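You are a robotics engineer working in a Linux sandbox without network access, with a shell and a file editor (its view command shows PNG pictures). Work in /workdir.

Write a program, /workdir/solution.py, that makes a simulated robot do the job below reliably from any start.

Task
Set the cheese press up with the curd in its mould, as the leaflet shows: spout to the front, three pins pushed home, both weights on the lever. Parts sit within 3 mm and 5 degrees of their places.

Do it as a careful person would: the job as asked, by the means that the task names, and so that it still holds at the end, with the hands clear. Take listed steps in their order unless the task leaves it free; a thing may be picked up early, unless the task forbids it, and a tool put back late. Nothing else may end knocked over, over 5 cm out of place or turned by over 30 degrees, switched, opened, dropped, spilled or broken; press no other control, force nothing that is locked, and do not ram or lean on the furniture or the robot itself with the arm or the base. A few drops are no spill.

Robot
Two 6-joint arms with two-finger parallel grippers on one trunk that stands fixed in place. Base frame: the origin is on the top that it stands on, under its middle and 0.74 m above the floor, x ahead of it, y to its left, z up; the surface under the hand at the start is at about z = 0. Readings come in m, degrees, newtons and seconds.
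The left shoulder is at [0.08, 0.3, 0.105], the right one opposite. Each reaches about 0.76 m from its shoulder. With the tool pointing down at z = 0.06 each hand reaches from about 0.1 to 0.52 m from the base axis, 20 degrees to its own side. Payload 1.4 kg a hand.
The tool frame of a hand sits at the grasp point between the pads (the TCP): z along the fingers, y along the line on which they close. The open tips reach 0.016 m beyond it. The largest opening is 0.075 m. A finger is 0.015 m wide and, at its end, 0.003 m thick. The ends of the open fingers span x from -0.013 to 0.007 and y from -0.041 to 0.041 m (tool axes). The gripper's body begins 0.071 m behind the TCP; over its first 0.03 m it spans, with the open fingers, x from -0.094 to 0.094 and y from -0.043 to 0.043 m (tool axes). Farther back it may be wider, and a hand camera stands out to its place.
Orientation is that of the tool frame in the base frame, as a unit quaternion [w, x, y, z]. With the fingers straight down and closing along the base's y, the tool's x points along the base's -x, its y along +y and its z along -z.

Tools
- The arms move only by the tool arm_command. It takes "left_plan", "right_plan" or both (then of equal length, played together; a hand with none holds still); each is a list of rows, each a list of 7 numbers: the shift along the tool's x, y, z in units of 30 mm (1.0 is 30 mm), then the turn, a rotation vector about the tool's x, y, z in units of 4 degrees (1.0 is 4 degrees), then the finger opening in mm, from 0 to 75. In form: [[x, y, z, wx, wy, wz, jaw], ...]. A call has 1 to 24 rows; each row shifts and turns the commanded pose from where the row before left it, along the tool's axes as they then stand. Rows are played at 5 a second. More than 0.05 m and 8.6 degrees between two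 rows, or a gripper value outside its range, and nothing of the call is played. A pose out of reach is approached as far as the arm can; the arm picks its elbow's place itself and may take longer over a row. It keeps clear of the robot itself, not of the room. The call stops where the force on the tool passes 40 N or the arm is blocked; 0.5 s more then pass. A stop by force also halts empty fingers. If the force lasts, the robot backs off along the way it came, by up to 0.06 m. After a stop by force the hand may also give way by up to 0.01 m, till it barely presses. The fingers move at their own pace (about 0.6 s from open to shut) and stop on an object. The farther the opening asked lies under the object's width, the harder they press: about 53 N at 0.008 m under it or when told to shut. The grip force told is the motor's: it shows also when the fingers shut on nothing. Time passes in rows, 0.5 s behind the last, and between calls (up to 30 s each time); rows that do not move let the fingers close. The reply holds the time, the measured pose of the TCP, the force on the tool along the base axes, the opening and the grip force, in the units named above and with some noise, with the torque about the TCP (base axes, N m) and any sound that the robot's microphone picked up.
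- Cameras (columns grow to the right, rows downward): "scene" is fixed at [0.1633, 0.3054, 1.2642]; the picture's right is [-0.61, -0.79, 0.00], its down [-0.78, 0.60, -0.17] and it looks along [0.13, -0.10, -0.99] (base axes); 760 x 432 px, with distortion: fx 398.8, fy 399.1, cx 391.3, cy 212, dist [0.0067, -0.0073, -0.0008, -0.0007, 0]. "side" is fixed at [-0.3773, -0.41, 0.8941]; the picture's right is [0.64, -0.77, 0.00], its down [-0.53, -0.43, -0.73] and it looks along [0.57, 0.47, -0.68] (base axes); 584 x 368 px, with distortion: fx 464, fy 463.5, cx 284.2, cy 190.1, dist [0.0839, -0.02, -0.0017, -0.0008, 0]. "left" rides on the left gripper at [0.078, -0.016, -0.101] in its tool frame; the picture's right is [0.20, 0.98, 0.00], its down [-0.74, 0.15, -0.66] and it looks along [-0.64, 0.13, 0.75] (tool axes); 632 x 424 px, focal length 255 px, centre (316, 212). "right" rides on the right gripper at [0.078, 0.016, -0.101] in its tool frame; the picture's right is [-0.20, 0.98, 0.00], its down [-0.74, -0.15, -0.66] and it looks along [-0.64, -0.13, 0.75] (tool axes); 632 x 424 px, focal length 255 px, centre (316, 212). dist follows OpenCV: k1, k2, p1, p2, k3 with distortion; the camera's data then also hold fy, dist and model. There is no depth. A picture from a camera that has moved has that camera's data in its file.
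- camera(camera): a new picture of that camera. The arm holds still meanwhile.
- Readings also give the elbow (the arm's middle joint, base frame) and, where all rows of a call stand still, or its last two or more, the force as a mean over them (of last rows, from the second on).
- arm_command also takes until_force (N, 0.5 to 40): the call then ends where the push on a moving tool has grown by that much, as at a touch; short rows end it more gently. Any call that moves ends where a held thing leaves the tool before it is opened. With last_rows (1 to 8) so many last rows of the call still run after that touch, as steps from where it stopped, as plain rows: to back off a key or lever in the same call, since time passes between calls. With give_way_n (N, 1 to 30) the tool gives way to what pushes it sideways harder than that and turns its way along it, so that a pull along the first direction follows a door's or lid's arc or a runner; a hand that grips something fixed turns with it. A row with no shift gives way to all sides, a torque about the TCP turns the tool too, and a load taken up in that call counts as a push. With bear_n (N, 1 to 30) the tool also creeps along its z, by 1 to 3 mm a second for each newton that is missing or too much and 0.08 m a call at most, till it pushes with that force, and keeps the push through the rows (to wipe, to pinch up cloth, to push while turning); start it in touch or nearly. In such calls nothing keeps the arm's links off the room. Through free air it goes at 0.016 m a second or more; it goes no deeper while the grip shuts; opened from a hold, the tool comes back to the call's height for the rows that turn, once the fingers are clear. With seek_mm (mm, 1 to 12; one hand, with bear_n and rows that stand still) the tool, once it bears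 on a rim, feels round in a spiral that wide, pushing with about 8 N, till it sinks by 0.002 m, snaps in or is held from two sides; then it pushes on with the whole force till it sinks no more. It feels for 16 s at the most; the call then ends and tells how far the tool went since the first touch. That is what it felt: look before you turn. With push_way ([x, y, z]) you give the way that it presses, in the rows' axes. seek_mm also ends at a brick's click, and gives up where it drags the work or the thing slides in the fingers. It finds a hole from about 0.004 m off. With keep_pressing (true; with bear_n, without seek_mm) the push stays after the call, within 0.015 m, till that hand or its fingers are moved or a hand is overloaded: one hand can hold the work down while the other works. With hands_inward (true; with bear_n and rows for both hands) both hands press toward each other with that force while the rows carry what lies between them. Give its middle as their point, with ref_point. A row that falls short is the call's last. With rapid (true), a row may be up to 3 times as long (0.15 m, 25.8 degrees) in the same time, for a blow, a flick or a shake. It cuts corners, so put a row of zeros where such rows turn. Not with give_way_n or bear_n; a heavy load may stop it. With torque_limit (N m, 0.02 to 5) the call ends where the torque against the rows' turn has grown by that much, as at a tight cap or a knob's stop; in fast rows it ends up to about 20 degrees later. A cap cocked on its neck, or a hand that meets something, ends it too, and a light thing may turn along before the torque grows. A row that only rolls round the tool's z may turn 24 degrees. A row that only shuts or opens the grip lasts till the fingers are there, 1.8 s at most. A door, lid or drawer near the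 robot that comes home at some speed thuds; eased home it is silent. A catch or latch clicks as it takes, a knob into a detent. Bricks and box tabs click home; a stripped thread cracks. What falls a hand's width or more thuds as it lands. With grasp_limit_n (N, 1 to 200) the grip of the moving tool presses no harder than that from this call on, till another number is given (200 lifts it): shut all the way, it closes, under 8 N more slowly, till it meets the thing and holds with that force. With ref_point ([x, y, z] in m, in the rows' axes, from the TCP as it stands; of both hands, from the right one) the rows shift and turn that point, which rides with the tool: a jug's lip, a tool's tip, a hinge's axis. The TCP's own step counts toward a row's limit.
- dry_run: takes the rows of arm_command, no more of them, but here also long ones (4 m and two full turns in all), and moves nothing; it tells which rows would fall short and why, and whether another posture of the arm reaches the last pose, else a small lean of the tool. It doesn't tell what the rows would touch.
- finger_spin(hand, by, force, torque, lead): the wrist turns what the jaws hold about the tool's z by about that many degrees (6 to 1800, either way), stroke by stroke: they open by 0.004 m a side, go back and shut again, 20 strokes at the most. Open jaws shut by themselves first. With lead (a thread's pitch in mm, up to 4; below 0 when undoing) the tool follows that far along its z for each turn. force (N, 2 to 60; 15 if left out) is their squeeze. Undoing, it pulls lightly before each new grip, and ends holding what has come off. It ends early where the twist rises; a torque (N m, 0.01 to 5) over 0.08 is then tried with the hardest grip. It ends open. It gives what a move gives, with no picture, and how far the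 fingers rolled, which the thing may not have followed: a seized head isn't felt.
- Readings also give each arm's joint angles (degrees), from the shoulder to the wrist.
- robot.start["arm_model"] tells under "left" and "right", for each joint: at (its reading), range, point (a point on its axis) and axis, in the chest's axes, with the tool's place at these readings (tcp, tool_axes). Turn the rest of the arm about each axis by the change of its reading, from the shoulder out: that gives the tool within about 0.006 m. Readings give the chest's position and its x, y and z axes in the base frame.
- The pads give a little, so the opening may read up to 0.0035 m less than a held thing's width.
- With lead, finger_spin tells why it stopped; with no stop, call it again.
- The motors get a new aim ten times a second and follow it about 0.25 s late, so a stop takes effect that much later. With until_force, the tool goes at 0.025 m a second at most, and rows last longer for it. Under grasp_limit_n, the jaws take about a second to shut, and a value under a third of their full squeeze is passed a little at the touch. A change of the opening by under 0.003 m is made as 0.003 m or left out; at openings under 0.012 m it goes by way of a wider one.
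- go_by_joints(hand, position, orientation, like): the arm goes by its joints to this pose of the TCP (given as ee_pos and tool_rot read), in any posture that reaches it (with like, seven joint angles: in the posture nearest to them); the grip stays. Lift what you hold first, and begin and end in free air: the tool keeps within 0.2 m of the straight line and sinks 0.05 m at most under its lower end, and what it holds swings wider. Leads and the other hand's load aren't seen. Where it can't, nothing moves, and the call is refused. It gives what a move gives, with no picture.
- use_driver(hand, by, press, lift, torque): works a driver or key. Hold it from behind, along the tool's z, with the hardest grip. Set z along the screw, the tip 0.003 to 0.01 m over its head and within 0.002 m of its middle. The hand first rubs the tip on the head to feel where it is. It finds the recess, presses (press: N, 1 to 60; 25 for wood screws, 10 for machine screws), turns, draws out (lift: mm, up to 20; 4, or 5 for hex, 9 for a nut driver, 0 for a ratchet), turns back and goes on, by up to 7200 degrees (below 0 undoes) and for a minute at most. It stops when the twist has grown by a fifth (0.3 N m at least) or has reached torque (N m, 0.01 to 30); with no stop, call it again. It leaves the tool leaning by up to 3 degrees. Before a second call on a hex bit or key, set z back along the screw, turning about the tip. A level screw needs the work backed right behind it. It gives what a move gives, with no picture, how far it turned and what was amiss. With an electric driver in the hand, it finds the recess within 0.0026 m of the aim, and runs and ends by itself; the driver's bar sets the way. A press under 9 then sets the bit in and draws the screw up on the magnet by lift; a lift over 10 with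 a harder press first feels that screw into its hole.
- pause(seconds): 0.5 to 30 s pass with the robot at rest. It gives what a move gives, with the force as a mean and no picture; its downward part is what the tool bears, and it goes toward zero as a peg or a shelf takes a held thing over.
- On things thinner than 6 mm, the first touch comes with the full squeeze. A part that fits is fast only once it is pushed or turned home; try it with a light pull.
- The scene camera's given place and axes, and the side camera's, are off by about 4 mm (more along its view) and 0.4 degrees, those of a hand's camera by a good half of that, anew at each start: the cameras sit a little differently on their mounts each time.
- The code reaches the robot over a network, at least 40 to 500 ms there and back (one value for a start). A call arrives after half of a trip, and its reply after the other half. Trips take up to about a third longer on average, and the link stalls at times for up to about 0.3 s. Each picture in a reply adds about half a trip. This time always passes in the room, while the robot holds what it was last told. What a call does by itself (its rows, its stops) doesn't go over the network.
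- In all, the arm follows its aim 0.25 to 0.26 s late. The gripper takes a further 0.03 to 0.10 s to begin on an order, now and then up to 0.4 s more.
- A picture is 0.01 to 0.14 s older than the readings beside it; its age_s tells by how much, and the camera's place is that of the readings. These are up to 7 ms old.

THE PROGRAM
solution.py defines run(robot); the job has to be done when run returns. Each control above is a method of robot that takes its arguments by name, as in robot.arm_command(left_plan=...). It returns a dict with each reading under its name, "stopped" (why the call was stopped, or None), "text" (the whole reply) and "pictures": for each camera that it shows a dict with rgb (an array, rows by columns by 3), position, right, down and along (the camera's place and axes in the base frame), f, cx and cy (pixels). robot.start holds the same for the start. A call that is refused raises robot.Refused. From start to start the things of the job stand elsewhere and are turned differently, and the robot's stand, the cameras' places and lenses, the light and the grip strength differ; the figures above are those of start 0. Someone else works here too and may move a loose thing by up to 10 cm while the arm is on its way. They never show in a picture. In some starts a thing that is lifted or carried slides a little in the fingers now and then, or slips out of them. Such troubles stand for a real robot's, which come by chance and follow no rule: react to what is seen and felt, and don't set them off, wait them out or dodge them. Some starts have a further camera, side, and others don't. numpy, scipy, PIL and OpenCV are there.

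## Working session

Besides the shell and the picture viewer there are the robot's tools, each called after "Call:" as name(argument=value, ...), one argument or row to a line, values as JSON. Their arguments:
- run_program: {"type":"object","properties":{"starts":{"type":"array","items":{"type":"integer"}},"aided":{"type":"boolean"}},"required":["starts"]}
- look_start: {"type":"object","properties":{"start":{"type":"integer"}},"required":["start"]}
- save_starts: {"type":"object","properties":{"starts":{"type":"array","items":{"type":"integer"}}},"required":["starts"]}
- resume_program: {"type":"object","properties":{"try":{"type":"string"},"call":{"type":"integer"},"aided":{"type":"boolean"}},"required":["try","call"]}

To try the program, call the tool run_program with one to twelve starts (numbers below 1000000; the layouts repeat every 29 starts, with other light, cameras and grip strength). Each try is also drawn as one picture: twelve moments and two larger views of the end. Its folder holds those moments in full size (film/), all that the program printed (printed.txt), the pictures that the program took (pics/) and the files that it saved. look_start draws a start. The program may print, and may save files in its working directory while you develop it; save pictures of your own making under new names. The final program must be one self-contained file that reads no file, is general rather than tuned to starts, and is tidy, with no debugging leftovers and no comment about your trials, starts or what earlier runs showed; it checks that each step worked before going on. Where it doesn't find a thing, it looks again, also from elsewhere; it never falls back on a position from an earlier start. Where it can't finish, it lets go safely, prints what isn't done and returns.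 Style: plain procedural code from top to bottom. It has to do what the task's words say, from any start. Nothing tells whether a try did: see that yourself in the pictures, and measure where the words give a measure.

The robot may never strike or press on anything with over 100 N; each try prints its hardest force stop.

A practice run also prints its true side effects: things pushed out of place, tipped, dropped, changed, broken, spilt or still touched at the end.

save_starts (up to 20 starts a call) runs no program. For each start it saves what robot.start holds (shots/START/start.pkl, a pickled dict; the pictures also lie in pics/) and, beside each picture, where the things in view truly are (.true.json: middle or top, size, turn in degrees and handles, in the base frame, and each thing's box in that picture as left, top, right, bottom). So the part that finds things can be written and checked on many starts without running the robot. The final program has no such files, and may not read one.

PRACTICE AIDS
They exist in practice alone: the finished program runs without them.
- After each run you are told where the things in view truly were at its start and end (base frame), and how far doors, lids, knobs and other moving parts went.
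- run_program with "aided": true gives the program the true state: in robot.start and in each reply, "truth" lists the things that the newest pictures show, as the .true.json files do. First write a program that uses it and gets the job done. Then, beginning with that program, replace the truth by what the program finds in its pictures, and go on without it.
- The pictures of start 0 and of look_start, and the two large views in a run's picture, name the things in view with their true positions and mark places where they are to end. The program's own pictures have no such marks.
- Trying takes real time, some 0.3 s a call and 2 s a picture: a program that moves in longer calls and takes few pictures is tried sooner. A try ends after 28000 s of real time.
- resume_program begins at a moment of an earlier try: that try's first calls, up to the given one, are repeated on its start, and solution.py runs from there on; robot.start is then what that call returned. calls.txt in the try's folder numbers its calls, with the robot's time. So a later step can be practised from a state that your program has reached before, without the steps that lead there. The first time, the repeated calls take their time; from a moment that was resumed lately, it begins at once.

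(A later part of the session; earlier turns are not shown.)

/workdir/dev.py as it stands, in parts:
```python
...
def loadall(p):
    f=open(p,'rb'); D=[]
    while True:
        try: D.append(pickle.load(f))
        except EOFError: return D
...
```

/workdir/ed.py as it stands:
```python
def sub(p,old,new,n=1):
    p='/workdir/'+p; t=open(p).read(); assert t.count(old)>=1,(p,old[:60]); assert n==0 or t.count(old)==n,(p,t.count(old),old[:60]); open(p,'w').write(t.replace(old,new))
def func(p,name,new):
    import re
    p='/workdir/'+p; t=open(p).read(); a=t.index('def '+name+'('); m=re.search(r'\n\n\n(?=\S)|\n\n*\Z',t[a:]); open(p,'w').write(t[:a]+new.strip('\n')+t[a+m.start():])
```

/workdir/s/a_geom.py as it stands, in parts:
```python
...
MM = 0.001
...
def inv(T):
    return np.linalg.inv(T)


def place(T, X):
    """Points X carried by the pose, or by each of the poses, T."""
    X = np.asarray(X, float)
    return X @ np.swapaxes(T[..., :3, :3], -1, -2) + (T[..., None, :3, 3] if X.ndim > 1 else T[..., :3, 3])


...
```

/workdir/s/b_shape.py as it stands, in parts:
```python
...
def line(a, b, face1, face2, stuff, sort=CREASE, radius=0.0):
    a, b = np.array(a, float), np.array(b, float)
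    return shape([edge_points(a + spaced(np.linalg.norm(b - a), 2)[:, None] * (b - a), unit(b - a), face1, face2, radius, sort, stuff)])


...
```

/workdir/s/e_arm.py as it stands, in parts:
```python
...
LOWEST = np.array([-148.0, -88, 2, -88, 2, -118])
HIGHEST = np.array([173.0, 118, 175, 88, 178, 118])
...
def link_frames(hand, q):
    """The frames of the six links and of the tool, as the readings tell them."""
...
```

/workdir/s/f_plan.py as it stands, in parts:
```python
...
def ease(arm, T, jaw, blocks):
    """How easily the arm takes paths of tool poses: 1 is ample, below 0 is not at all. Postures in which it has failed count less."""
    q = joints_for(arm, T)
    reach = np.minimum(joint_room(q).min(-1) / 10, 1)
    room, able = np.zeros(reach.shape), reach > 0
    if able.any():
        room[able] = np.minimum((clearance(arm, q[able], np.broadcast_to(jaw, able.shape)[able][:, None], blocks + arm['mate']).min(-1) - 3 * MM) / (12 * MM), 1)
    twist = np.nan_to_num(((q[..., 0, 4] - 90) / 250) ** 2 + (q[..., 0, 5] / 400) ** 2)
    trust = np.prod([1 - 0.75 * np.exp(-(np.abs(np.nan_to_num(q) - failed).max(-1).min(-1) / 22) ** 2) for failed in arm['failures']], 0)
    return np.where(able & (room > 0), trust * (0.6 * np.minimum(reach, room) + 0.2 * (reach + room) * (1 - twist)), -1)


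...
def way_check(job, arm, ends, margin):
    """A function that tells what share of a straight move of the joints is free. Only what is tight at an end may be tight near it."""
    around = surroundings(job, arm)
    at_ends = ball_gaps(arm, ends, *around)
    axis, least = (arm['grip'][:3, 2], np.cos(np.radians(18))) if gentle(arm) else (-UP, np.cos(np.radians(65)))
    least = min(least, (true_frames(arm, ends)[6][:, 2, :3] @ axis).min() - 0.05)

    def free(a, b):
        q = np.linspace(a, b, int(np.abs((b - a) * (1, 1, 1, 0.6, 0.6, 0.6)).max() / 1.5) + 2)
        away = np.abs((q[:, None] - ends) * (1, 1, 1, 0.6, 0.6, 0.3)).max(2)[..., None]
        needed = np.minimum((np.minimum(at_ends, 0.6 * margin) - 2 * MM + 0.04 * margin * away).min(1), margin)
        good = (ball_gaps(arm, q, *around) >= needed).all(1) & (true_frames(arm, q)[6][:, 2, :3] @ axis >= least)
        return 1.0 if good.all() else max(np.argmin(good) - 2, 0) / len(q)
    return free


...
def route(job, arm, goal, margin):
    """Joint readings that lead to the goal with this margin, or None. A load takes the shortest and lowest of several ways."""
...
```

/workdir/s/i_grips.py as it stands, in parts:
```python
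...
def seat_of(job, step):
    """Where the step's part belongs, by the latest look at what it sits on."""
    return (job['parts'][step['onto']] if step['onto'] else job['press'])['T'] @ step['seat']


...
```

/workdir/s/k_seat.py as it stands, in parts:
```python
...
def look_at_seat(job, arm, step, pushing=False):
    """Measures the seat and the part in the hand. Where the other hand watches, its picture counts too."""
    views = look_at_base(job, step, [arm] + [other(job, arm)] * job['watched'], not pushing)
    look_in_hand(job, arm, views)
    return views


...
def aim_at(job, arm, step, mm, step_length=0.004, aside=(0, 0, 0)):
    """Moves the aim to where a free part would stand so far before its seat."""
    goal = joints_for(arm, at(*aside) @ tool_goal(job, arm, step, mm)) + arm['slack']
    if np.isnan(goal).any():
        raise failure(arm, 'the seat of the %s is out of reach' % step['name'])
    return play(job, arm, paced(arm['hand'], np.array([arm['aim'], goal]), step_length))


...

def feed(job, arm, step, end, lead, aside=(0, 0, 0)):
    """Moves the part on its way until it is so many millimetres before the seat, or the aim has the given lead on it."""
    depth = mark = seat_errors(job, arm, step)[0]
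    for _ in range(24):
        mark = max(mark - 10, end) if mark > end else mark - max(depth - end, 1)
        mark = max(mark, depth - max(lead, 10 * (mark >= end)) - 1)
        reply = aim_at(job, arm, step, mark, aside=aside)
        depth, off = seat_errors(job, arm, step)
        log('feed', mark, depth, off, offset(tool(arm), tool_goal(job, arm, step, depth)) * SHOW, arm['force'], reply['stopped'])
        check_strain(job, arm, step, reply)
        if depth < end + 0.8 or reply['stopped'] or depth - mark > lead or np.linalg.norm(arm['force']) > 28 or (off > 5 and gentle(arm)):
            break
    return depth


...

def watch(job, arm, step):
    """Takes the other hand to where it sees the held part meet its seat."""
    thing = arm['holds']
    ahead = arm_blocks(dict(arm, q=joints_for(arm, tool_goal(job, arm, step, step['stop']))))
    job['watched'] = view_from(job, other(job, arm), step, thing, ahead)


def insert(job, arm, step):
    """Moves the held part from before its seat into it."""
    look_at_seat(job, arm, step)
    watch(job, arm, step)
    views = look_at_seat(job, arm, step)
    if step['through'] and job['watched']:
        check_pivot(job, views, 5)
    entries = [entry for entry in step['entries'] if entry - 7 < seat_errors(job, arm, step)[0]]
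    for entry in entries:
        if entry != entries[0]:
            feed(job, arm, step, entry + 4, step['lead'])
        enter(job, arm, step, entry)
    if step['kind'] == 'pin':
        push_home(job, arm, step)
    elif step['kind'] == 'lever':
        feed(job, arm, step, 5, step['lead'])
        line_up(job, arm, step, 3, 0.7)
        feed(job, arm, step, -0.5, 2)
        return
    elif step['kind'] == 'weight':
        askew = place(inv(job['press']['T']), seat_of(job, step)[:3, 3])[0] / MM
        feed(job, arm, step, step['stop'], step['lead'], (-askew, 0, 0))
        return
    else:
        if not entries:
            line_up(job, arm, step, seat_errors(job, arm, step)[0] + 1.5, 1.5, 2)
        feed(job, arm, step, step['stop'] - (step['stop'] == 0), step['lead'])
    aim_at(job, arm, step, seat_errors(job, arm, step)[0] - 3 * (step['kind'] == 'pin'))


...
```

```bash
cd /workdir && cat > /tmp/e.py <<'E'
from ed import *
func('s/e_arm.py','joint_room','''
def wrist_radius(q):
    """How far the wrist is out from the first joint's axis. Near that axis the hand's pose no longer settles the arm's posture."""
    shoulder, elbow, wrist = np.moveaxis(np.radians(np.cumsum(q[..., 1:4], -1)), -1, 0)
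    return 0.02 + 0.264 * np.sin(shoulder) + 0.245 * np.sin(elbow) - 0.06 * np.cos(elbow) + 0.074 * np.sin(wrist)


def joint_room(q):
    """Degrees left to the nearest joint limit, the elbow's full stretch and the two gimbal locks included."""
    room = np.minimum(q - LOWEST, HIGHEST - q)
    room[..., 2] = np.minimum(room[..., 2], (q[..., 2] - 28) / 2)
    room[..., 4] -= 20
    return np.nan_to_num(np.minimum(room.min(-1), (wrist_radius(q) - 0.06) / 0.003), nan=-99.0)
''')
sub('s/f_plan.py',"""[:, 2, :3] @ axis >= least)
""","""[:, 2, :3] @ axis >= least) & (wrist_radius(q) >= radius)
""")
sub('s/f_plan.py',"""@ axis).min() - 0.05)
""","""@ axis).min() - 0.05)
    radius = min(0.08, wrist_radius(ends).min() - 0.005)
""")
sub('s/k_seat.py',"""        askew = place(inv(job['press']['T']), seat_of(job, step)[:3, 3])[0] / MM
        feed(job, arm, step, step['stop'], step['lead'], (-askew, 0, 0))
        return
""","""        feed(job, arm, step, step['stop'], step['lead'])
        straighten_lever(job, arm, step)
""")
sub('s/k_seat.py',"def watch(",'''def straighten_lever(job, arm, step):
    """The lever can swing a little in its fork. A weight that is still in the hand pushes its peg back into line."""
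    for extra in (1.5, 2.5, 3.5, 4.5):
        look_at_seat(job, arm, step, True)
        askew = place(inv(job['press']['T']), seat_of(job, step)[:3, 3])[0] / MM
        log('askew', askew)
        if abs(askew) < 1.1:
            return
        aim_at(job, arm, step, step['stop'], 0.002, (-askew - extra * np.sign(askew), 0, 0))
    look_at_seat(job, arm, step, True)


def watch(''')
sub('s/k_seat.py',"def feed(job, arm, step, end, lead, aside=(0, 0, 0)):","def feed(job, arm, step, end, lead):")
sub('s/k_seat.py',"aim_at(job, arm, step, mark, aside=aside)","aim_at(job, arm, step, mark)")
E
PYTHONPATH=. python3 /tmp/e.py; python3 - <<'E'
exec(open('dev.py').read())
log=lambda *a:None
q=np.random.default_rng(0).uniform(LOWEST,HIGHEST,(5,6)); F=link_frames('left',q)[4][:,:3,3]-(0.06,0.3,0); print(np.hypot(F[:,0],F[:,1]),wrist_radius(q))
out=[]
for d in sorted(glob.glob('runs/039*')):
    for c,job,h,goal,p in loadall(d+'/route.pkl'):
        if p is not None:
            q=np.vstack([np.linspace(a,b,20) for a,b in zip(p,p[1:])]); r=wrist_radius(q)
            if r.min()<0.08:
                t=time.time(); p2=route(job,job['arms'][h],goal,20*MM); out.append((d[14:],c,int(r.min()*1e3),int(r[[0,-1]].min()*1e3),p2 is not None,int(time.time()-t)))
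print(len(out),out[:30])
E
```

```text
[0.34 0.34 0.11 0.08 0.03] [-0.34  0.34 -0.11 -0.08  0.03]
40 [('117', 28, 68, 68, True, 0), ('117', 30, 68, 68, True, 0), ('117', 35, 56, 56, True, 0), ('117', 37, 56, 56, True, 0), ('118', 32, 63, 63, True, 0), ('118', 34, 63, 63, True, 0), ('118', 271, -72, 138, True, 8), ('118', 275, 1, 1, True, 15), ('118', 278, -91, 4, False, 5), ('118', 281, 7, 7, True, 15), ('118', 284, -1, 5, True, 2), ('118', 287, -18, 4, True, 4), ('118', 290, -8, 4, True, 4), ('118', 293, 3, 3, True, 4), ('118', 296, -4, 2, True, 3), ('118', 299, 2, 2, True, 0), ('118', 302, -10, 3, True, 2), ('118', 305, 2, 2, True, 6), ('118', 308, -69, 2, True, 6), ('126', 7, 68, 68, True, 0), ('126', 9, 66, 66, True, 0), ('126', 11, 66, 66, True, 0), ('126', 18, 64, 64, True, 0), ('126', 20, 64, 64, True, 0), ('128', 7, 68, 68, True, 0), ('128', 9, 68, 68, True, 0), ('128', 11, 72, 72, True, 0), ('128', 13, 72, 72, True, 0), ('128', 15, 74, 74, True, 0), ('128', 17, 73, 73, True, 0)]
```

```bash
cd /workdir && wc -l s/*.py && cat mk.sh && cat fin.py
```

```text
    95 s/a_geom.py
   115 s/b_shape.py
   151 s/c_parts.py
   172 s/d_vision.py
   118 s/e_arm.py
   194 s/f_plan.py
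   281 s/g_move.py
   277 s/h_find.py
   218 s/i_grips.py
   207 s/j_hands.py
   273 s/k_seat.py
   185 s/m_run.py
  2286 total
#!/bin/sh
cd /workdir; cat s/*.py dbg.py "$@" > solution.py; python3 -c "import ast;ast.parse(open('solution.py').read())"
import glob,re,ast
t=''.join(open(f).read() for f in sorted(glob.glob('/workdir/s/*.py')))
out=[]
for l in t.split('\n'):
    if re.match(r"\s*(log\(|snap\(|for view in views: snap|job\['sound'\] =|if 'click' in reply)",l): continue
    out.append(l.replace('Spy(robot)','robot'))
t=re.sub(r'\n{4,}','\n\n\n','\n'.join(out)).rstrip()+'\n'
ast.parse(t)
for w in ('log(','snap','SHOW','verr','keep(','Spy','truth','open('): assert not re.search(r'(?<![\w.])'+re.escape(w),t),w
open('/workdir/solution.py','w').write(t); print(t.count('\n'),'lines')
```

```bash
cd /workdir && ./mk.sh && wc -l solution.py && cat s/j_hands.py s/m_run.py
```

```text
2336 solution.py
# ---------------------------------------------------------------- taking, passing on and letting go

PARK = np.array([-110.0, -10, 100, 60, 90, 0])


def parked(arm):
    return np.abs(arm['q'] - PARK).max() < 5


def park(job, arm):
    if not parked(arm):
        travel(job, arm, PARK)


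def in_tool_axes(arm, basis):
    return np.kron(np.eye(2), tool(arm)[:3, :3]) @ basis


def is_empty(arm):
    return arm['gap'] < max(0.5 * arm['shut'], 0.4)


def look_in_hand(job, arm, views, wide=False):
    """Measures how the held thing sits in the fingers. It is taken to sit as before unless the pictures show that it slid."""
    thing, T = arm['holds'], tool(arm)
    if is_empty(arm):
        raise Setback('the %s has slipped out of the fingers' % thing['kind'])
    fit, P = measure(job, thing, views, in_tool_axes(arm, loose((1.2, 0.6, 1.2), (0.7, 0.7, 0.7))), (7, 4, 3), T[:3, 3], T @ arm['anchor'])
    if len(views) > 1:
        arm['anchor'] = inv(T) @ P
    if wide or fit['share'] < 0.75 or arm['gap'] < arm['shut'] - 2:
        slid, Q = measure(job, thing, views, in_tool_axes(arm, loose((5, 1, 5), (2.5, 7, 2.5))), (30, 12, 5, 3), T[:3, 3])
        if slid['count'] > 1.15 * fit['count'] + 6:
            fit, P, arm['anchor'] = slid, Q, inv(T) @ Q
    log('in hand', fit['share'], fit['count'], arm['gap'], offset(inv(T) @ P @ inv(arm['grip']), np.eye(4)) * SHOW, verr(thing, P))
    for view in views: snap(job, view, [(thing, P)])
    if fit['share'] < (0.4 if wide else 0.25) and fit['visible'] > 45:
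        raise Setback('the %s is not in the fingers as it was taken' % thing['kind'])
    arm['grip'] = inv(T) @ P


def withdraw(job, arm):
    """Draws the open fingers off what they held: straight if that is easy, else by whatever small move gains most room."""
    for _ in range(3):
        T, rng = tool(arm), np.random.default_rng(4)
        ways = unit(np.vstack([UP, -T[:3, 2], UP - T[:3, 2], rng.normal(size=(300, 3))]))
        turns = np.radians(7) * rng.normal(size=ways.shape) * (np.arange(len(ways)) > 60)[:, None]
        paths = np.array([[nudged(T, share * np.r_[0.035 * way, turn]) for share in (0.1, 0.3, 0.6, 1)] for way, turn in zip(ways, turns)])
        q = joints_for(arm, paths)
        room = clearance(arm, np.nan_to_num(q), arm['gap'], obstacles(job) + arm_blocks(other(job, arm)))
        worth = (np.minimum(room, 22 * MM) + 4 * np.minimum(room - 6 * MM, 0)).sum(1) + 6 * MM * (np.arange(len(ways)) < 3)
        able = np.flatnonzero(joint_room(q).min(1) > min(joint_room(arm['q'][None])[0] - 0.5, 1))
        if not len(able):
            return
        best = able[np.argmax(worth[able])]
        log('withdraw', best, room[best] * 1e3)
        glide(job, arm, paths[best, -1], 0.008)
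        if room[best, -1] > 18 * MM:
            return


def let_go(job, arm):
    thing = arm['holds']
    thing['T'] = pose_of(job, thing)
    set_jaw(job, arm, arm['gap'] + 3)
    set_jaw(job, arm, opening(arm['width']))
    arm['holds'] = None
    if other(job, arm)['holds'] is not thing:
        thing['state'] = 'loose'
    withdraw(job, arm)


def take(job, arm, thing, G, width, view, airborne=False):
    """From the start of its approach, closes the hand on a thing."""
    basis = loose(2, 1.5) if airborne or thing['upset'] else loose((2, 2, 1.5), (0.3, 0.3, 1.5))
    path = approach(thing['T'] @ G, airborne)
    glide(job, arm, path[2])
    near = nudged(path[0], offset(path[1], path[0]) * 0.2)
    if glide(job, arm, near, until_force=9)['stopped']:
        glide(job, arm, path[2])
        raise failure(arm, 'the fingers were stopped on the way to the ' + thing['kind'])
    close = hand_view(job, arm)
    fit, T = measure(job, thing, [view, close], basis, (7, 4, 3))
    if fit['share'] < 0.7 and thing['upset']:
        fit, T = max((fit, T), measure(job, thing, [close], loose((5, 5, 1), (0.5, 0.5, 3)), (24, 10, 4, 3)), key=lambda found: found[0]['share'])
    log('near', fit['share'], fit['count'], offset(T, thing['T']) * SHOW, verr(thing, T))
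    if fit['share'] < 0.5:
        glide(job, arm, path[2])
        raise Setback('the %s is no longer where it was seen' % thing['kind'])
    thing['T'] = T
    home_in(job, arm, T @ G, 0.8 * MM, 3)
    grip = inv(tool(arm)) @ T
    reply = set_jaw(job, arm, 0, grasp_limit_n=KINDS[thing['kind']]['squeeze'])
    if KINDS[thing['kind']]['squeeze'] < 10:
        reply = note(job, job['robot'].pause(seconds=1.5))
    log('shut', arm['gap'], reply[arm['hand'] + '_finger_force'], offset(tool(arm), T @ G) * SHOW)
    if not width - 4.5 - 8 * (thing['kind'] == 'curd') < arm['gap'] < width + 3.5 or arm['gap'] < 0.4:
        set_jaw(job, arm, opening(width))
        withdraw(job, arm)
        raise failure(arm, 'the fingers did not close on the %s as meant' % thing['kind'])
    centred = inv(squared(thing, G))
    centred[[0, 2], 3] += place(grip @ G, np.zeros(3))[[0, 2]]
    arm.update(holds=thing, grip=centred, anchor=centred, width=width, shut=arm['gap'])
    thing['state'] = 'held'


def fetch(job, thing, step):
    """Picks a loose thing up; gives the arm that holds it."""
    if thing['kind'] in OTHER_END_UP and abs(thing['T'][2, 2]) < 0.7:
        worth, T = grip_worth(job, thing, step), thing['T']
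        thing['T'] = T @ OTHER_END_UP[thing['kind']]
        thing['T'] = thing['T'] if grip_worth(job, thing, step) > worth else T
    for _ in range(4):
        choice = choose_grip(job, thing, step)
        arm, G, planned = choice['arm'], choice['G'], thing['T']
        log('grip', thing['kind'], arm['hand'], choice['worth'], 'stop' in choice, np.degrees(np.arccos(-G[2, 2])), G[:3, 3] * 1e3)
        park(job, other(job, arm))
        arm['jaw'] = opening(choice['width'])
        travel(job, arm, joints_for(arm, approach(planned @ G)[2]))
        view = hand_view(job, arm)
        relocate(job, thing, view)
        distance, angle = apart(thing['T'], planned)
        if distance < 12 * MM and angle < 7:
            break
    else:
        raise Setback('the %s keeps moving' % thing['kind'])
    take(job, arm, thing, G, choice['width'], view)
    if not on_its_way(job, step, thing['T']):
        glide(job, arm, at(0, 0, 45) @ tool(arm))
    look_in_hand(job, arm, [hand_view(job, arm)], True)
    return arm


def lay_down(job, arm, T):
    """Sets the held thing down on the table at T. One that is tilted or awry in the fingers has to be sought again."""
    thing = arm['holds']
    park(job, other(job, arm))
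    travel(job, arm, joints_for(arm, at(0, 0, 35) @ T @ inv(arm['grip'])))
    try:
        look_in_hand(job, arm, [hand_view(job, arm)])
        home_in(job, arm, at(0, 0, 5) @ T @ inv(arm['grip']), 1 * MM, 2)
        seen = T if T[2, 2] > 0.99 else None
    except Setback:
        seen = None
    glide(job, arm, at(0, 0, -1) @ T @ inv(arm['grip']), 0.002, until_force=5)
    let_go(job, arm)
    thing.update(T=seen, upset=thing['upset'] or seen is None)


def put_aside(job, arm):
    """Lays the held thing down, as upright as the grip allows."""
    G = inv(arm['grip'])
    for lying, _, _ in ways_to_lay(arm['holds'], G):
        X, worth = free_spots(job, arm, arm['holds'], G, arm['width'], lying)
        if len(X) and worth.max() > 0.2:
            log('aside', lying[2, 2], worth.max())
            return lay_down(job, arm, X[np.argmax(worth - 0.3 * np.linalg.norm(X[:, :3, 3] - tool(arm)[:3, 3], axis=1))] @ lying)
    raise Setback('there is no room to lay the %s down' % arm['holds']['kind'])


def hand_over(job, arm, stop):
    """The other hand takes the held thing in the air; gives that arm."""
    thing, taker = arm['holds'], stop['taker']
    park(job, taker)
    travel(job, arm, joints_for(arm, stop['T'] @ inv(arm['grip'])))
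    look_in_hand(job, arm, [hand_view(job, arm)])
    thing['T'] = pose_of(job, thing)
    taker['jaw'] = opening(stop['width']) + 8
    travel(job, taker, joints_for(taker, approach(thing['T'] @ stop['G'], True)[2]))
    view = hand_view(job, taker)
    fit, thing['T'] = measure(job, thing, [view], loose(4, 1.5), (16, 7, 4, 3))
    if fit['share'] < 0.5:
        raise Setback('the %s hand does not see the %s that it is to take over' % (taker['hand'], thing['kind']))
    arm['grip'] = inv(tool(arm)) @ thing['T']
    take(job, taker, thing, stop['G'], stop['width'], view, True)
    let_go(job, arm)
    park(job, arm)
    look_in_hand(job, taker, [hand_view(job, taker)], True)
    return taker


def seat_turn(job, arm, step):
    """The ease with which the arm can set the part it holds, and the part's best turn for that."""
    there = placing_ease(job, arm, arm['holds'], step, inv(arm['grip'])[None], arm['width'])[:, 0]
    return there.max(), KINDS[step['kind']]['turns'][np.argmax(there)]


def bring(job, thing, step):
    """Gets a thing into a hand that can set it in its seat; gives that arm."""
    arm = next((arm for arm in job['arms'].values() if arm['holds'] is thing), None)
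    if arm and arm['failures']:
        back_out(job, arm, step)
    for _ in range(4):
        arm = arm or fetch(job, thing, step)
        there = seat_turn(job, arm, step)[0]
        if there > 0.26 or on_its_way(job, step, pose_of(job, thing)):
            return arm
        stop = best_stop(job, arm, thing, inv(arm['grip']), arm['width'], grip_table(job, thing, step))
        log('stop', there, stop['worth'], stop.get('taker') is not None)
        if there > 0 and there + 0.15 > stop['worth']:
            return arm
        arm = put_aside(job, arm) if stop['worth'] <= 0 else hand_over(job, arm, stop) if stop['taker'] else lay_down(job, arm, stop['T'])
        if thing['T'] is None:
            raise Setback('the %s had to be put down to be taken anew' % thing['kind'])
    raise Setback('no arm can bring the %s to its seat' % thing['kind'])


# ---------------------------------------------------------------- the job

THINGS = ('press', 'leaflet', 'tray', 'beam', 'lever', 'follower', 'weight', 'weight', 'pin', 'pin', 'pin', 'mould', 'curd', 'plunger', 'plunger stand', 'curd stand')


def new_job(robot):
    things = [{'kind': sort, 'T': None, 'upset': False, 'state': 'fixed' if sort in ('press', 'leaflet') else 'loose'} for sort in THINGS]
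    job = {'robot': robot, 'arms': {hand: new_arm(robot.start, hand) for hand in SIDE}, 'things': things, 'press': things[0], 'parts': {}, 'ghosts': [], 'first pictures': {},
           'cameras': [name for name in ('scene', 'side') if name in robot.start['pictures']],
           'fixtures': block(790, 900, -2000, 2000, 0, 2000)['blocks']}
    note(job, robot.start)
    for arm in job['arms'].values():
        arm['mate'] = arm_blocks(dict(other(job, arm), q=PARK))[-LINKS:-LINKS + 5]
    return job


def get_bearings(job):
    """Finds the press, moves the arms out of the cameras' way, finds the parts and calibrates the arms.
    Until all parts are found, the arms keep above the height that any of them has."""
    start = job['robot'].start['pictures']
    for name in job['cameras']:
        for thing in job['things'][:2]:
            if thing['T'] is None:
                thing['T'] = search(job, thing, fixed_view(job, start[name]))
    job['fixtures'] += block(-2000, 2000, -2000, 2000, 0, 70)['blocks']
    for hand, arm in job['arms'].items():
        view = placed(job, arm, make_view(start[hand]))
        seat_camera(arm, view)
        if job['press']['T'] is not None:
            sight(job, arm, placed(job, arm, view), 0.7)
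        park(job, arm)
    survey(job)
    if job['press']['T'] is None:
        raise Setback('the press is nowhere to be seen')
    for arm in job['arms'].values():
        calibrate(job, arm)
        park(job, arm)
    look_around(job, [thing for thing in missing(job) if thing['state'] == 'loose' and not thing['kind'].endswith('stand')])
    job['fixtures'].pop()


def next_part(job, step):
    """The thing to use for a step: one that is in a hand or on its way already, else the one that is easiest to take."""
    things = [thing for thing in job['things'] if thing['kind'] == step['kind'] and thing['state'] != 'set']
    for thing in things:
        if thing['state'] == 'held' or (thing['T'] is not None and on_its_way(job, step, thing['T'])):
            return thing
    for effort in range(4):
        if effort == 1 or any(thing['upset'] and thing['T'] is None for thing in things):
            clear_view(job)
        if effort == 2:
            job['ghosts'].clear()
            things[0]['upset'] = True
        if effort == 3:
            look_around(job, things[:1])
        else:
            survey(job)
        found = [thing for thing in things if thing['T'] is not None]
        if found:
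            return found[0] if len(found) == 1 else max(found, key=lambda thing: grip_worth(job, thing, step))
    raise Setback('the %s is nowhere to be seen' % step['kind'])


def clear_view(job):
    for arm in job['arms'].values():
        if not arm['holds']:
            park(job, arm)


def check_hands(job):
    """Finds out whether the hands still hold their things. Gives the thing that has been lost, if any."""
    note(job, job['robot'].pause(seconds=1.5))
    lost = None
    for arm in job['arms'].values():
        if arm['holds']:
            try:
                look_in_hand(job, arm, [hand_view(job, arm)], True)
            except Setback:
                if is_empty(arm):
                    lost, arm['holds'] = arm['holds'], None
                    lost.update(T=None, state='loose', upset=True, near=tool(arm)[:3, 3])
                    set_jaw(job, arm, 20)
                    withdraw(job, arm)
    return lost


def look_at_place(job, step, thing):
    """Looks from a good side at a part's seat; gives the pose at which the part is there, or None."""
    thing['T'] = seat_of(job, step)
    for arm in sorted(job['arms'].values(), key=lambda arm: -SIDE[arm['hand']] * meeting_point(step, thing['T'])[1]):
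        park(job, other(job, arm))
        if view_from(job, arm, step, thing):
            return find_in_seat(job, step, thing, [arm])


def settle(job, step, thing, T, allowance):
    """Notes where a part was seen after it left the hand, and tells whether it is in its seat."""
    thing['T'] = T
    if T is None or not np.all(np.array(misfit(job, step, T)) < np.array([2.5, 2] if step['kind'] == 'mould' else [2.5, 4]) * allowance):
        return False
    thing['state'] = 'set'
    job['parts'][step['name']] = thing
    if step['kind'] != 'lever':
        seat = seat_of(job, step)
        thing['T'] = seat @ rz(np.degrees(rotvec(inv(seat) @ T)[2]) * (step['kind'] == 'tray'))
    return True


def is_seated(job, step, thing, arms, allowance=1.0):
    """Checks a part with the hands' cameras from where they are and, in doubt, again from the best side."""
    if arms and settle(job, step, thing, find_in_seat(job, step, thing, arms), allowance):
        return True
    return settle(job, step, thing, look_at_place(job, step, thing), allowance)


def give_back(job, step):
    """Lays down what the hands hold."""
    for arm in job['arms'].values():
        if arm['holds']:
            back_out(job, arm, step)
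            put_aside(job, arm)


def do_step(job, step):
    """Does one step of the leaflet, and after a setback tries again from what it then finds. Gives the arms that look on."""
    for arm in job['arms'].values():
        arm['failures'].clear()
    for attempt in range(9):
        allowance = 1 + 0.05 * attempt
        try:
            lost = check_hands(job) if attempt else None
            if lost and np.linalg.norm(lost['near'] - seat_of(job, step)[:3, 3]) < 0.2 and is_seated(job, step, lost, [], allowance):
                return []
            undone = [earlier for earlier in LEAFLET if earlier['name'] == step['through'] and earlier['name'] not in job['parts']]
            if undone or attempt in (2, 5):
                give_back(job, step)
            for earlier in undone:
                do_step(job, earlier)
            thing = next_part(job, step)
            arms = set_part(job, bring(job, thing, step), step)
            if is_seated(job, step, thing, arms, allowance):
                return [arm for arm in arms if not parked(arm)]
            raise Setback('the %s is not in its seat' % step['name'])
        except Setback as setback:
            print('%s, try %d: %s' % (step['name'], attempt + 1, setback))
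            log('SETBACK', setback)
    raise Setback('the %s could not be set' % step['name'])


def keep_seated(job, step, arms):
    """Sets the part of an earlier step again if it has come out of its seat."""
    thing = job['parts'].pop(step['name'])
    thing['state'] = 'loose'
    if not is_seated(job, step, thing, arms):
        print('The %s has come out of its seat.' % step['name'])
        do_step(job, step)


def clear_hands(job, step):
    """Lays down what the hands still hold and takes them away from the press."""
    for attempt in range(4):
        try:
            check_hands(job)
            give_back(job, step)
            for arm in list(job['arms'].values())[::1 - 2 * (attempt % 2)]:
                park(job, arm)
            return
        except Setback as setback:
            print('While clearing the hands: %s' % setback)


def run(robot):
    job, step = new_job(Spy(robot)), LEAFLET[0]
    try:
        get_bearings(job)
        for step in LEAFLET:
            log('=====', step['name']); keep(job, step)
            arms = do_step(job, step)
            if step['onto'] == 'mould':
                keep_seated(job, LEAFLET[1], arms)
    except Setback as setback:
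        print('Stopped: %s.' % setback)
    clear_hands(job, step)
    left = [step['name'] for step in LEAFLET if step['name'] not in job['parts']]
    print('Not done: %s.' % ', '.join(left) if left else 'The cheese press is set up.')
```

Call:
run_program(
  starts=[118,132,141,142,143,144],
  aided=true,
)

```text
start 118: the program ran to its end; ended at 1554 s after 747 calls; force stops 0; side effects: none; picture: runs/040_start118/film.png
truly, at the start (base frame, m): steel whey tray middle [0.298, 0.083, 0.009], turned -80.0 degrees; white cheese mould middle [0.198, -0.152, 0.039], turned -109.0 degrees; fresh curd middle [0.411, -0.068, 0.035], turned -93.0 degrees; green follower middle [0.047, -0.116, 0.017], turned -179.0 degrees; oak cross beam middle [0.25, -0.468, 0.012], turned -91.0 degrees; red press pin middle [0.415, -0.48, 0.008], turned -62.0 degrees; red press pin middle [0.354, -0.535, 0.008], turned -88.0 degrees; red press pin middle [0.425, -0.588, 0.008], turned -73.0 degrees; beech plunger middle [0.181, -0.435, 0.037], turned -28.0 degrees; ash lever middle [0.543, -0.541, 0.028], turned -92.0 degrees; iron press weight middle [0.174, -0.634, 0.009], turned -122.0 degrees; iron press weight middle [0.32, -0.665, 0.009], turned 0.0 degrees; plunger stand middle [0.233, -0.265, 0.013], turned -90.0 degrees; cheese press leaflet middle [0.621, 0.005, 0.133], turned -100.0 degrees; curd stand middle [0.411, -0.068, 0.003], turned -93.0 degrees
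truly, at the end (base frame, m): steel whey tray middle [0.345, -0.279, 0.031], turned -89.0 degrees; white cheese mould middle [0.359, -0.279, 0.065], turned -162.0 degrees; fresh curd middle [0.359, -0.277, 0.055], turned -117.0 degrees; green follower middle [0.359, -0.278, 0.101], turned 116.0 degrees; oak cross beam middle [0.358, -0.28, 0.152], turned -90.0 degrees; red press pin middle [0.354, -0.18, 0.206], turned -90.0 degrees; red press pin middle [0.346, -0.38, 0.152], turned -91.0 degrees; red press pin middle [0.346, -0.18, 0.152], turned -89.0 degrees; beech plunger middle [0.358, -0.28, 0.154], turned 46.0 degrees; ash lever middle [0.358, -0.294, 0.218], turned -90.0 degrees; iron press weight middle [0.357, -0.416, 0.212], turned -95.0 degrees; iron press weight middle [0.357, -0.415, 0.229], turned 42.0 degrees
mould, try 1: the mould is not where it was seen
The cheese press is set up.

start 132: the program ran to its end; ended at 1873 s after 942 calls; force stops 0; side effects: none; picture: runs/040_start132/film.png
truly, at the start (base frame, m): steel whey tray middle [0.334, 0.386, 0.009], turned 104.0 degrees; white cheese mould middle [0.156, 0.168, 0.039], turned -76.0 degrees; fresh curd middle [0.426, 0.225, 0.035], turned 46.0 degrees; green follower middle [0.247, 0.141, 0.017], turned -98.0 degrees; oak cross beam middle [0.178, -0.145, 0.012], turned -102.0 degrees; red press pin middle [0.291, -0.183, 0.008], turned -70.0 degrees; red press pin middle [0.328, -0.242, 0.008], turned -102.0 degrees; red press pin middle [0.354, -0.309, 0.008], turned 114.0 degrees; beech plunger middle [0.485, -0.033, 0.037], turned 96.0 degrees; ash lever middle [0.518, -0.241, 0.028], turned -119.0 degrees; iron press weight middle [0.257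, -0.382, 0.009], turned -94.0 degrees; iron press weight middle [0.346, -0.404, 0.009], turned -56.0 degrees; curd stand middle [0.406, 0.234, 0.003], turned -86.0 degrees; cheese press leaflet middle [0.617, 0.309, 0.133], turned -80.0 degrees; plunger stand middle [0.233, 0.035, 0.013], turned -90.0 degrees
truly, at the end (base frame, m): steel whey tray middle [0.345, 0.019, 0.031], turned -89.0 degrees; white cheese mould middle [0.357, 0.02, 0.065], turned -98.0 degrees; fresh curd middle [0.358, 0.019, 0.055], turned 19.0 degrees; green follower middle [0.357, 0.019, 0.101], turned -126.0 degrees; oak cross beam middle [0.359, 0.02, 0.152], turned -90.0 degrees; red press pin middle [0.356, 0.12, 0.206], turned -90.0 degrees; red press pin middle [0.346, -0.08, 0.152], turned -90.0 degrees; red press pin middle [0.346, 0.12, 0.152], turned -89.0 degrees; beech plunger middle [0.359, 0.02, 0.154], turned 79.0 degrees; ash lever middle [0.359, 0.006, 0.218], turned -90.0 degrees; iron press weight middle [0.36, -0.116, 0.212], turned -10.0 degrees; iron press weight middle [0.359, -0.115, 0.229], turned -10.0 degrees
follower, try 1: the follower has slipped out of the fingers
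left pin, try 1: the pin is no longer where it was seen
left pin, try 2: the pin is not where it was seen
left pin, try 3: the pin is no longer where it was seen
left pin, try 4: the left pin is not in its seat
right pin, try 1: the right pin is not in its seat
The cheese press is set up.

start 141: the program ran to its end; ended at 1773 s after 990 calls; force stops 0; side effects: none; picture: runs/040_start141/film.png
truly, at the start (base frame, m): steel whey tray middle [0.206, 0.422, 0.009], turned -7.0 degrees; white cheese mould middle [0.204, 0.243, 0.039], turned -123.0 degrees; fresh curd middle [0.357, 0.252, 0.035], turned -144.0 degrees; green follower middle [0.149, 0.046, 0.017], turned -109.0 degrees; oak cross beam middle [0.25, -0.179, 0.012], turned -86.0 degrees; red press pin middle [0.367, -0.166, 0.008], turned -113.0 degrees; red press pin middle [0.367, -0.213, 0.008], turned -89.0 degrees; red press pin middle [0.342, -0.293, 0.008], turned -9.0 degrees; beech plunger middle [0.154, -0.083, 0.037], turned -82.0 degrees; ash lever middle [0.497, -0.235, 0.028], turned -82.0 degrees; iron press weight middle [0.176, -0.236, 0.009], turned -87.0 degrees; iron press weight middle [0.386, -0.384, 0.009], turned -79.0 degrees; curd stand middle [0.356, 0.276, 0.003], turned -76.0 degrees; cheese press leaflet middle [0.538, 0.306, 0.133], turned -86.0 degrees; plunger stand middle [0.233, 0.035, 0.013], turned -90.0 degrees
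truly, at the end (base frame, m): steel whey tray middle [0.345, 0.02, 0.031], turned -90.0 degrees; white cheese mould middle [0.358, 0.02, 0.065], turned -159.0 degrees; green follower middle [0.358, 0.019, 0.101], turned -137.0 degrees; oak cross beam middle [0.358, 0.02, 0.152], turned -90.0 degrees; red press pin middle [0.355, 0.12, 0.206], turned 90.0 degrees; red press pin middle [0.346, -0.08, 0.152], turned -90.0 degrees; red press pin middle [0.346, 0.12, 0.152], turned -91.0 degrees; beech plunger middle [0.358, 0.021, 0.154], turned -54.0 degrees; ash lever middle [0.359, 0.005, 0.218], turned -90.0 degrees; iron press weight middle [0.36, -0.117, 0.229], turned -64.0 degrees; iron press weight middle [0.36, -0.117, 0.212], turned -21.0 degrees
lever pin, try 1: the lever pin is not in its seat
lever pin, try 2: the lever has shifted in its fork
The cheese press is set up.

start 142: the program ran to its end; ended at 1153 s after 703 calls; force stops 0; side effects: none; picture: runs/040_start142/film.png
truly, at the start (base frame, m): steel whey tray middle [0.267, 0.497, 0.009], turned 95.0 degrees; white cheese mould middle [0.3, 0.322, 0.039], turned -86.0 degrees; fresh curd middle [0.446, 0.344, 0.035], turned -88.0 degrees; green follower middle [0.224, 0.218, 0.017], turned 165.0 degrees; oak cross beam middle [0.15, -0.149, 0.012], turned -16.0 degrees; red press pin middle [0.264, -0.025, 0.008], turned -126.0 degrees; red press pin middle [0.364, -0.086, 0.008], turned -119.0 degrees; red press pin middle [0.416, -0.171, 0.008], turned -86.0 degrees; beech plunger middle [0.486, 0.143, 0.037], turned 45.0 degrees; ash lever middle [0.518, -0.199, 0.028], turned -81.0 degrees; iron press weight middle [0.212, -0.262, 0.009], turned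 -64.0 degrees; iron press weight middle [0.385, -0.238, 0.009], turned -83.0 degrees; curd stand middle [0.446, 0.344, 0.003], turned -88.0 degrees; cheese press leaflet middle [0.627, 0.426, 0.133], turned -98.0 degrees; plunger stand middle [0.233, 0.135, 0.013], turned -90.0 degrees
truly, at the end (base frame, m): steel whey tray middle [0.344, 0.12, 0.031], turned -90.0 degrees; white cheese mould middle [0.357, 0.119, 0.065], turned -105.0 degrees; fresh curd middle [0.356, 0.118, 0.055], turned -125.0 degrees; green follower middle [0.357, 0.119, 0.101], turned 136.0 degrees; oak cross beam middle [0.358, 0.12, 0.152], turned -90.0 degrees; red press pin middle [0.356, 0.22, 0.206], turned -90.0 degrees; red press pin middle [0.346, 0.22, 0.152], turned -89.0 degrees; red press pin middle [0.346, 0.02, 0.152], turned -90.0 degrees; beech plunger middle [0.359, 0.12, 0.154], turned 86.0 degrees; ash lever middle [0.358, 0.105, 0.218], turned -90.0 degrees; iron press weight middle [0.359, -0.016, 0.229], turned -31.0 degrees; iron press weight middle [0.358, -0.016, 0.212], turned -51.0 degrees; separator disc middle [0.163, -0.876, 0.013], turned -90.0 degrees
right pin, try 1: the pin is not where it was seen
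The cheese press is set up.

start 143: the program ran to its end; ended at 1490 s after 749 calls; force stops 0; side effects: none; picture: runs/040_start143/film.png
truly, at the start (base frame, m): steel whey tray middle [0.333, 0.568, 0.009], turned -73.0 degrees; white cheese mould middle [0.249, 0.412, 0.039], turned -95.0 degrees; fresh curd middle [0.429, 0.425, 0.035], turned -87.0 degrees; green follower middle [0.221, 0.31, 0.017], turned 18.0 degrees; oak cross beam middle [0.167, -0.001, 0.012], turned 127.0 degrees; red press pin middle [0.439, -0.058, 0.008], turned -42.0 degrees; red press pin middle [0.337, -0.089, 0.008], turned -104.0 degrees; red press pin middle [0.266, -0.15, 0.008], turned -92.0 degrees; beech plunger middle [0.162, 0.476, 0.037], turned 142.0 degrees; ash lever middle [0.575, -0.079, 0.028], turned -107.0 degrees; iron press weight middle [0.193, -0.238, 0.009], turned -75.0 degrees; iron press weight middle [0.29, -0.214, 0.009], turned -108.0 degrees; curd stand middle [0.429, 0.425, 0.003], turned -87.0 degrees; plunger stand middle [0.233, 0.185, 0.013], turned -90.0 degrees; cheese press leaflet middle [0.664, 0.446, 0.133], turned -87.0 degrees
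truly, at the end (base frame, m): steel whey tray middle [0.345, 0.171, 0.031], turned -92.0 degrees; white cheese mould middle [0.357, 0.171, 0.065], turned -138.0 degrees; fresh curd middle [0.358, 0.172, 0.055], turned -139.0 degrees; green follower middle [0.356, 0.171, 0.101], turned -35.0 degrees; oak cross beam middle [0.358, 0.169, 0.152], turned 90.0 degrees; red press pin middle [0.355, 0.27, 0.206], turned -90.0 degrees; red press pin middle [0.346, 0.27, 0.152], turned -90.0 degrees; red press pin middle [0.346, 0.07, 0.152], turned -90.0 degrees; beech plunger middle [0.358, 0.169, 0.154], turned 32.0 degrees; ash lever middle [0.358, 0.155, 0.218], turned -90.0 degrees; iron press weight middle [0.358, 0.034, 0.212], turned -58.0 degrees; iron press weight middle [0.357, 0.035, 0.229], turned -79.0 degrees; separator disc middle [0.163, -0.826, 0.013], turned -90.0 degrees; separator disc middle [0.255, -0.826, 0.013], turned -90.0 degrees; separator disc middle [0.163, -0.919, 0.013], turned -90.0 degrees
The mould has come out of its seat.
second weight, try 1: the fingers did not close on the weight as meant
second weight, try 2: the weight is not where it was seen
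The cheese press is set up.

start 144: the program ran to its end; ended at 1404 s after 743 calls; force stops 0; side effects: none; picture: runs/040_start144/film.png
truly, at the start (base frame, m): steel whey tray middle [0.256, 0.314, 0.009], turned -39.0 degrees; white cheese mould middle [0.165, 0.036, 0.039], turned -98.0 degrees; fresh curd middle [0.426, 0.16, 0.035], turned -79.0 degrees; green follower middle [0.524, -0.104, 0.017], turned -157.0 degrees; oak cross beam middle [0.216, -0.308, 0.012], turned -92.0 degrees; red press pin middle [0.369, -0.281, 0.008], turned -91.0 degrees; red press pin middle [0.312, -0.339, 0.008], turned -89.0 degrees; red press pin middle [0.311, -0.391, 0.008], turned -73.0 degrees; beech plunger middle [0.151, -0.083, 0.037], turned -50.0 degrees; ash lever middle [0.51, -0.388, 0.028], turned -63.0 degrees; iron press weight middle [0.137, -0.425, 0.009], turned -59.0 degrees; iron press weight middle [0.367, -0.498, 0.009], turned -56.0 degrees; curd stand middle [0.426, 0.16, 0.003], turned -79.0 degrees; cheese press leaflet middle [0.624, 0.32, 0.133], turned -90.0 degrees; plunger stand middle [0.233, -0.065, 0.013], turned -90.0 degrees
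truly, at the end (base frame, m): steel whey tray middle [0.344, -0.08, 0.031], turned -90.0 degrees; white cheese mould middle [0.358, -0.08, 0.065], turned -163.0 degrees; fresh curd middle [0.359, -0.079, 0.055], turned -115.0 degrees; green follower middle [0.357, -0.08, 0.101], turned -169.0 degrees; oak cross beam middle [0.359, -0.08, 0.152], turned -90.0 degrees; red press pin middle [0.346, 0.02, 0.152], turned -89.0 degrees; red press pin middle [0.346, -0.18, 0.152], turned -90.0 degrees; red press pin middle [0.355, 0.02, 0.206], turned -90.0 degrees; beech plunger middle [0.359, -0.08, 0.154], turned -73.0 degrees; ash lever middle [0.358, -0.095, 0.218], turned -90.0 degrees; iron press weight middle [0.359, -0.216, 0.229], turned -10.0 degrees; iron press weight middle [0.358, -0.216, 0.212], turned 20.0 degrees
mould, try 1: the mould is not where it was seen
The cheese press is set up.
```

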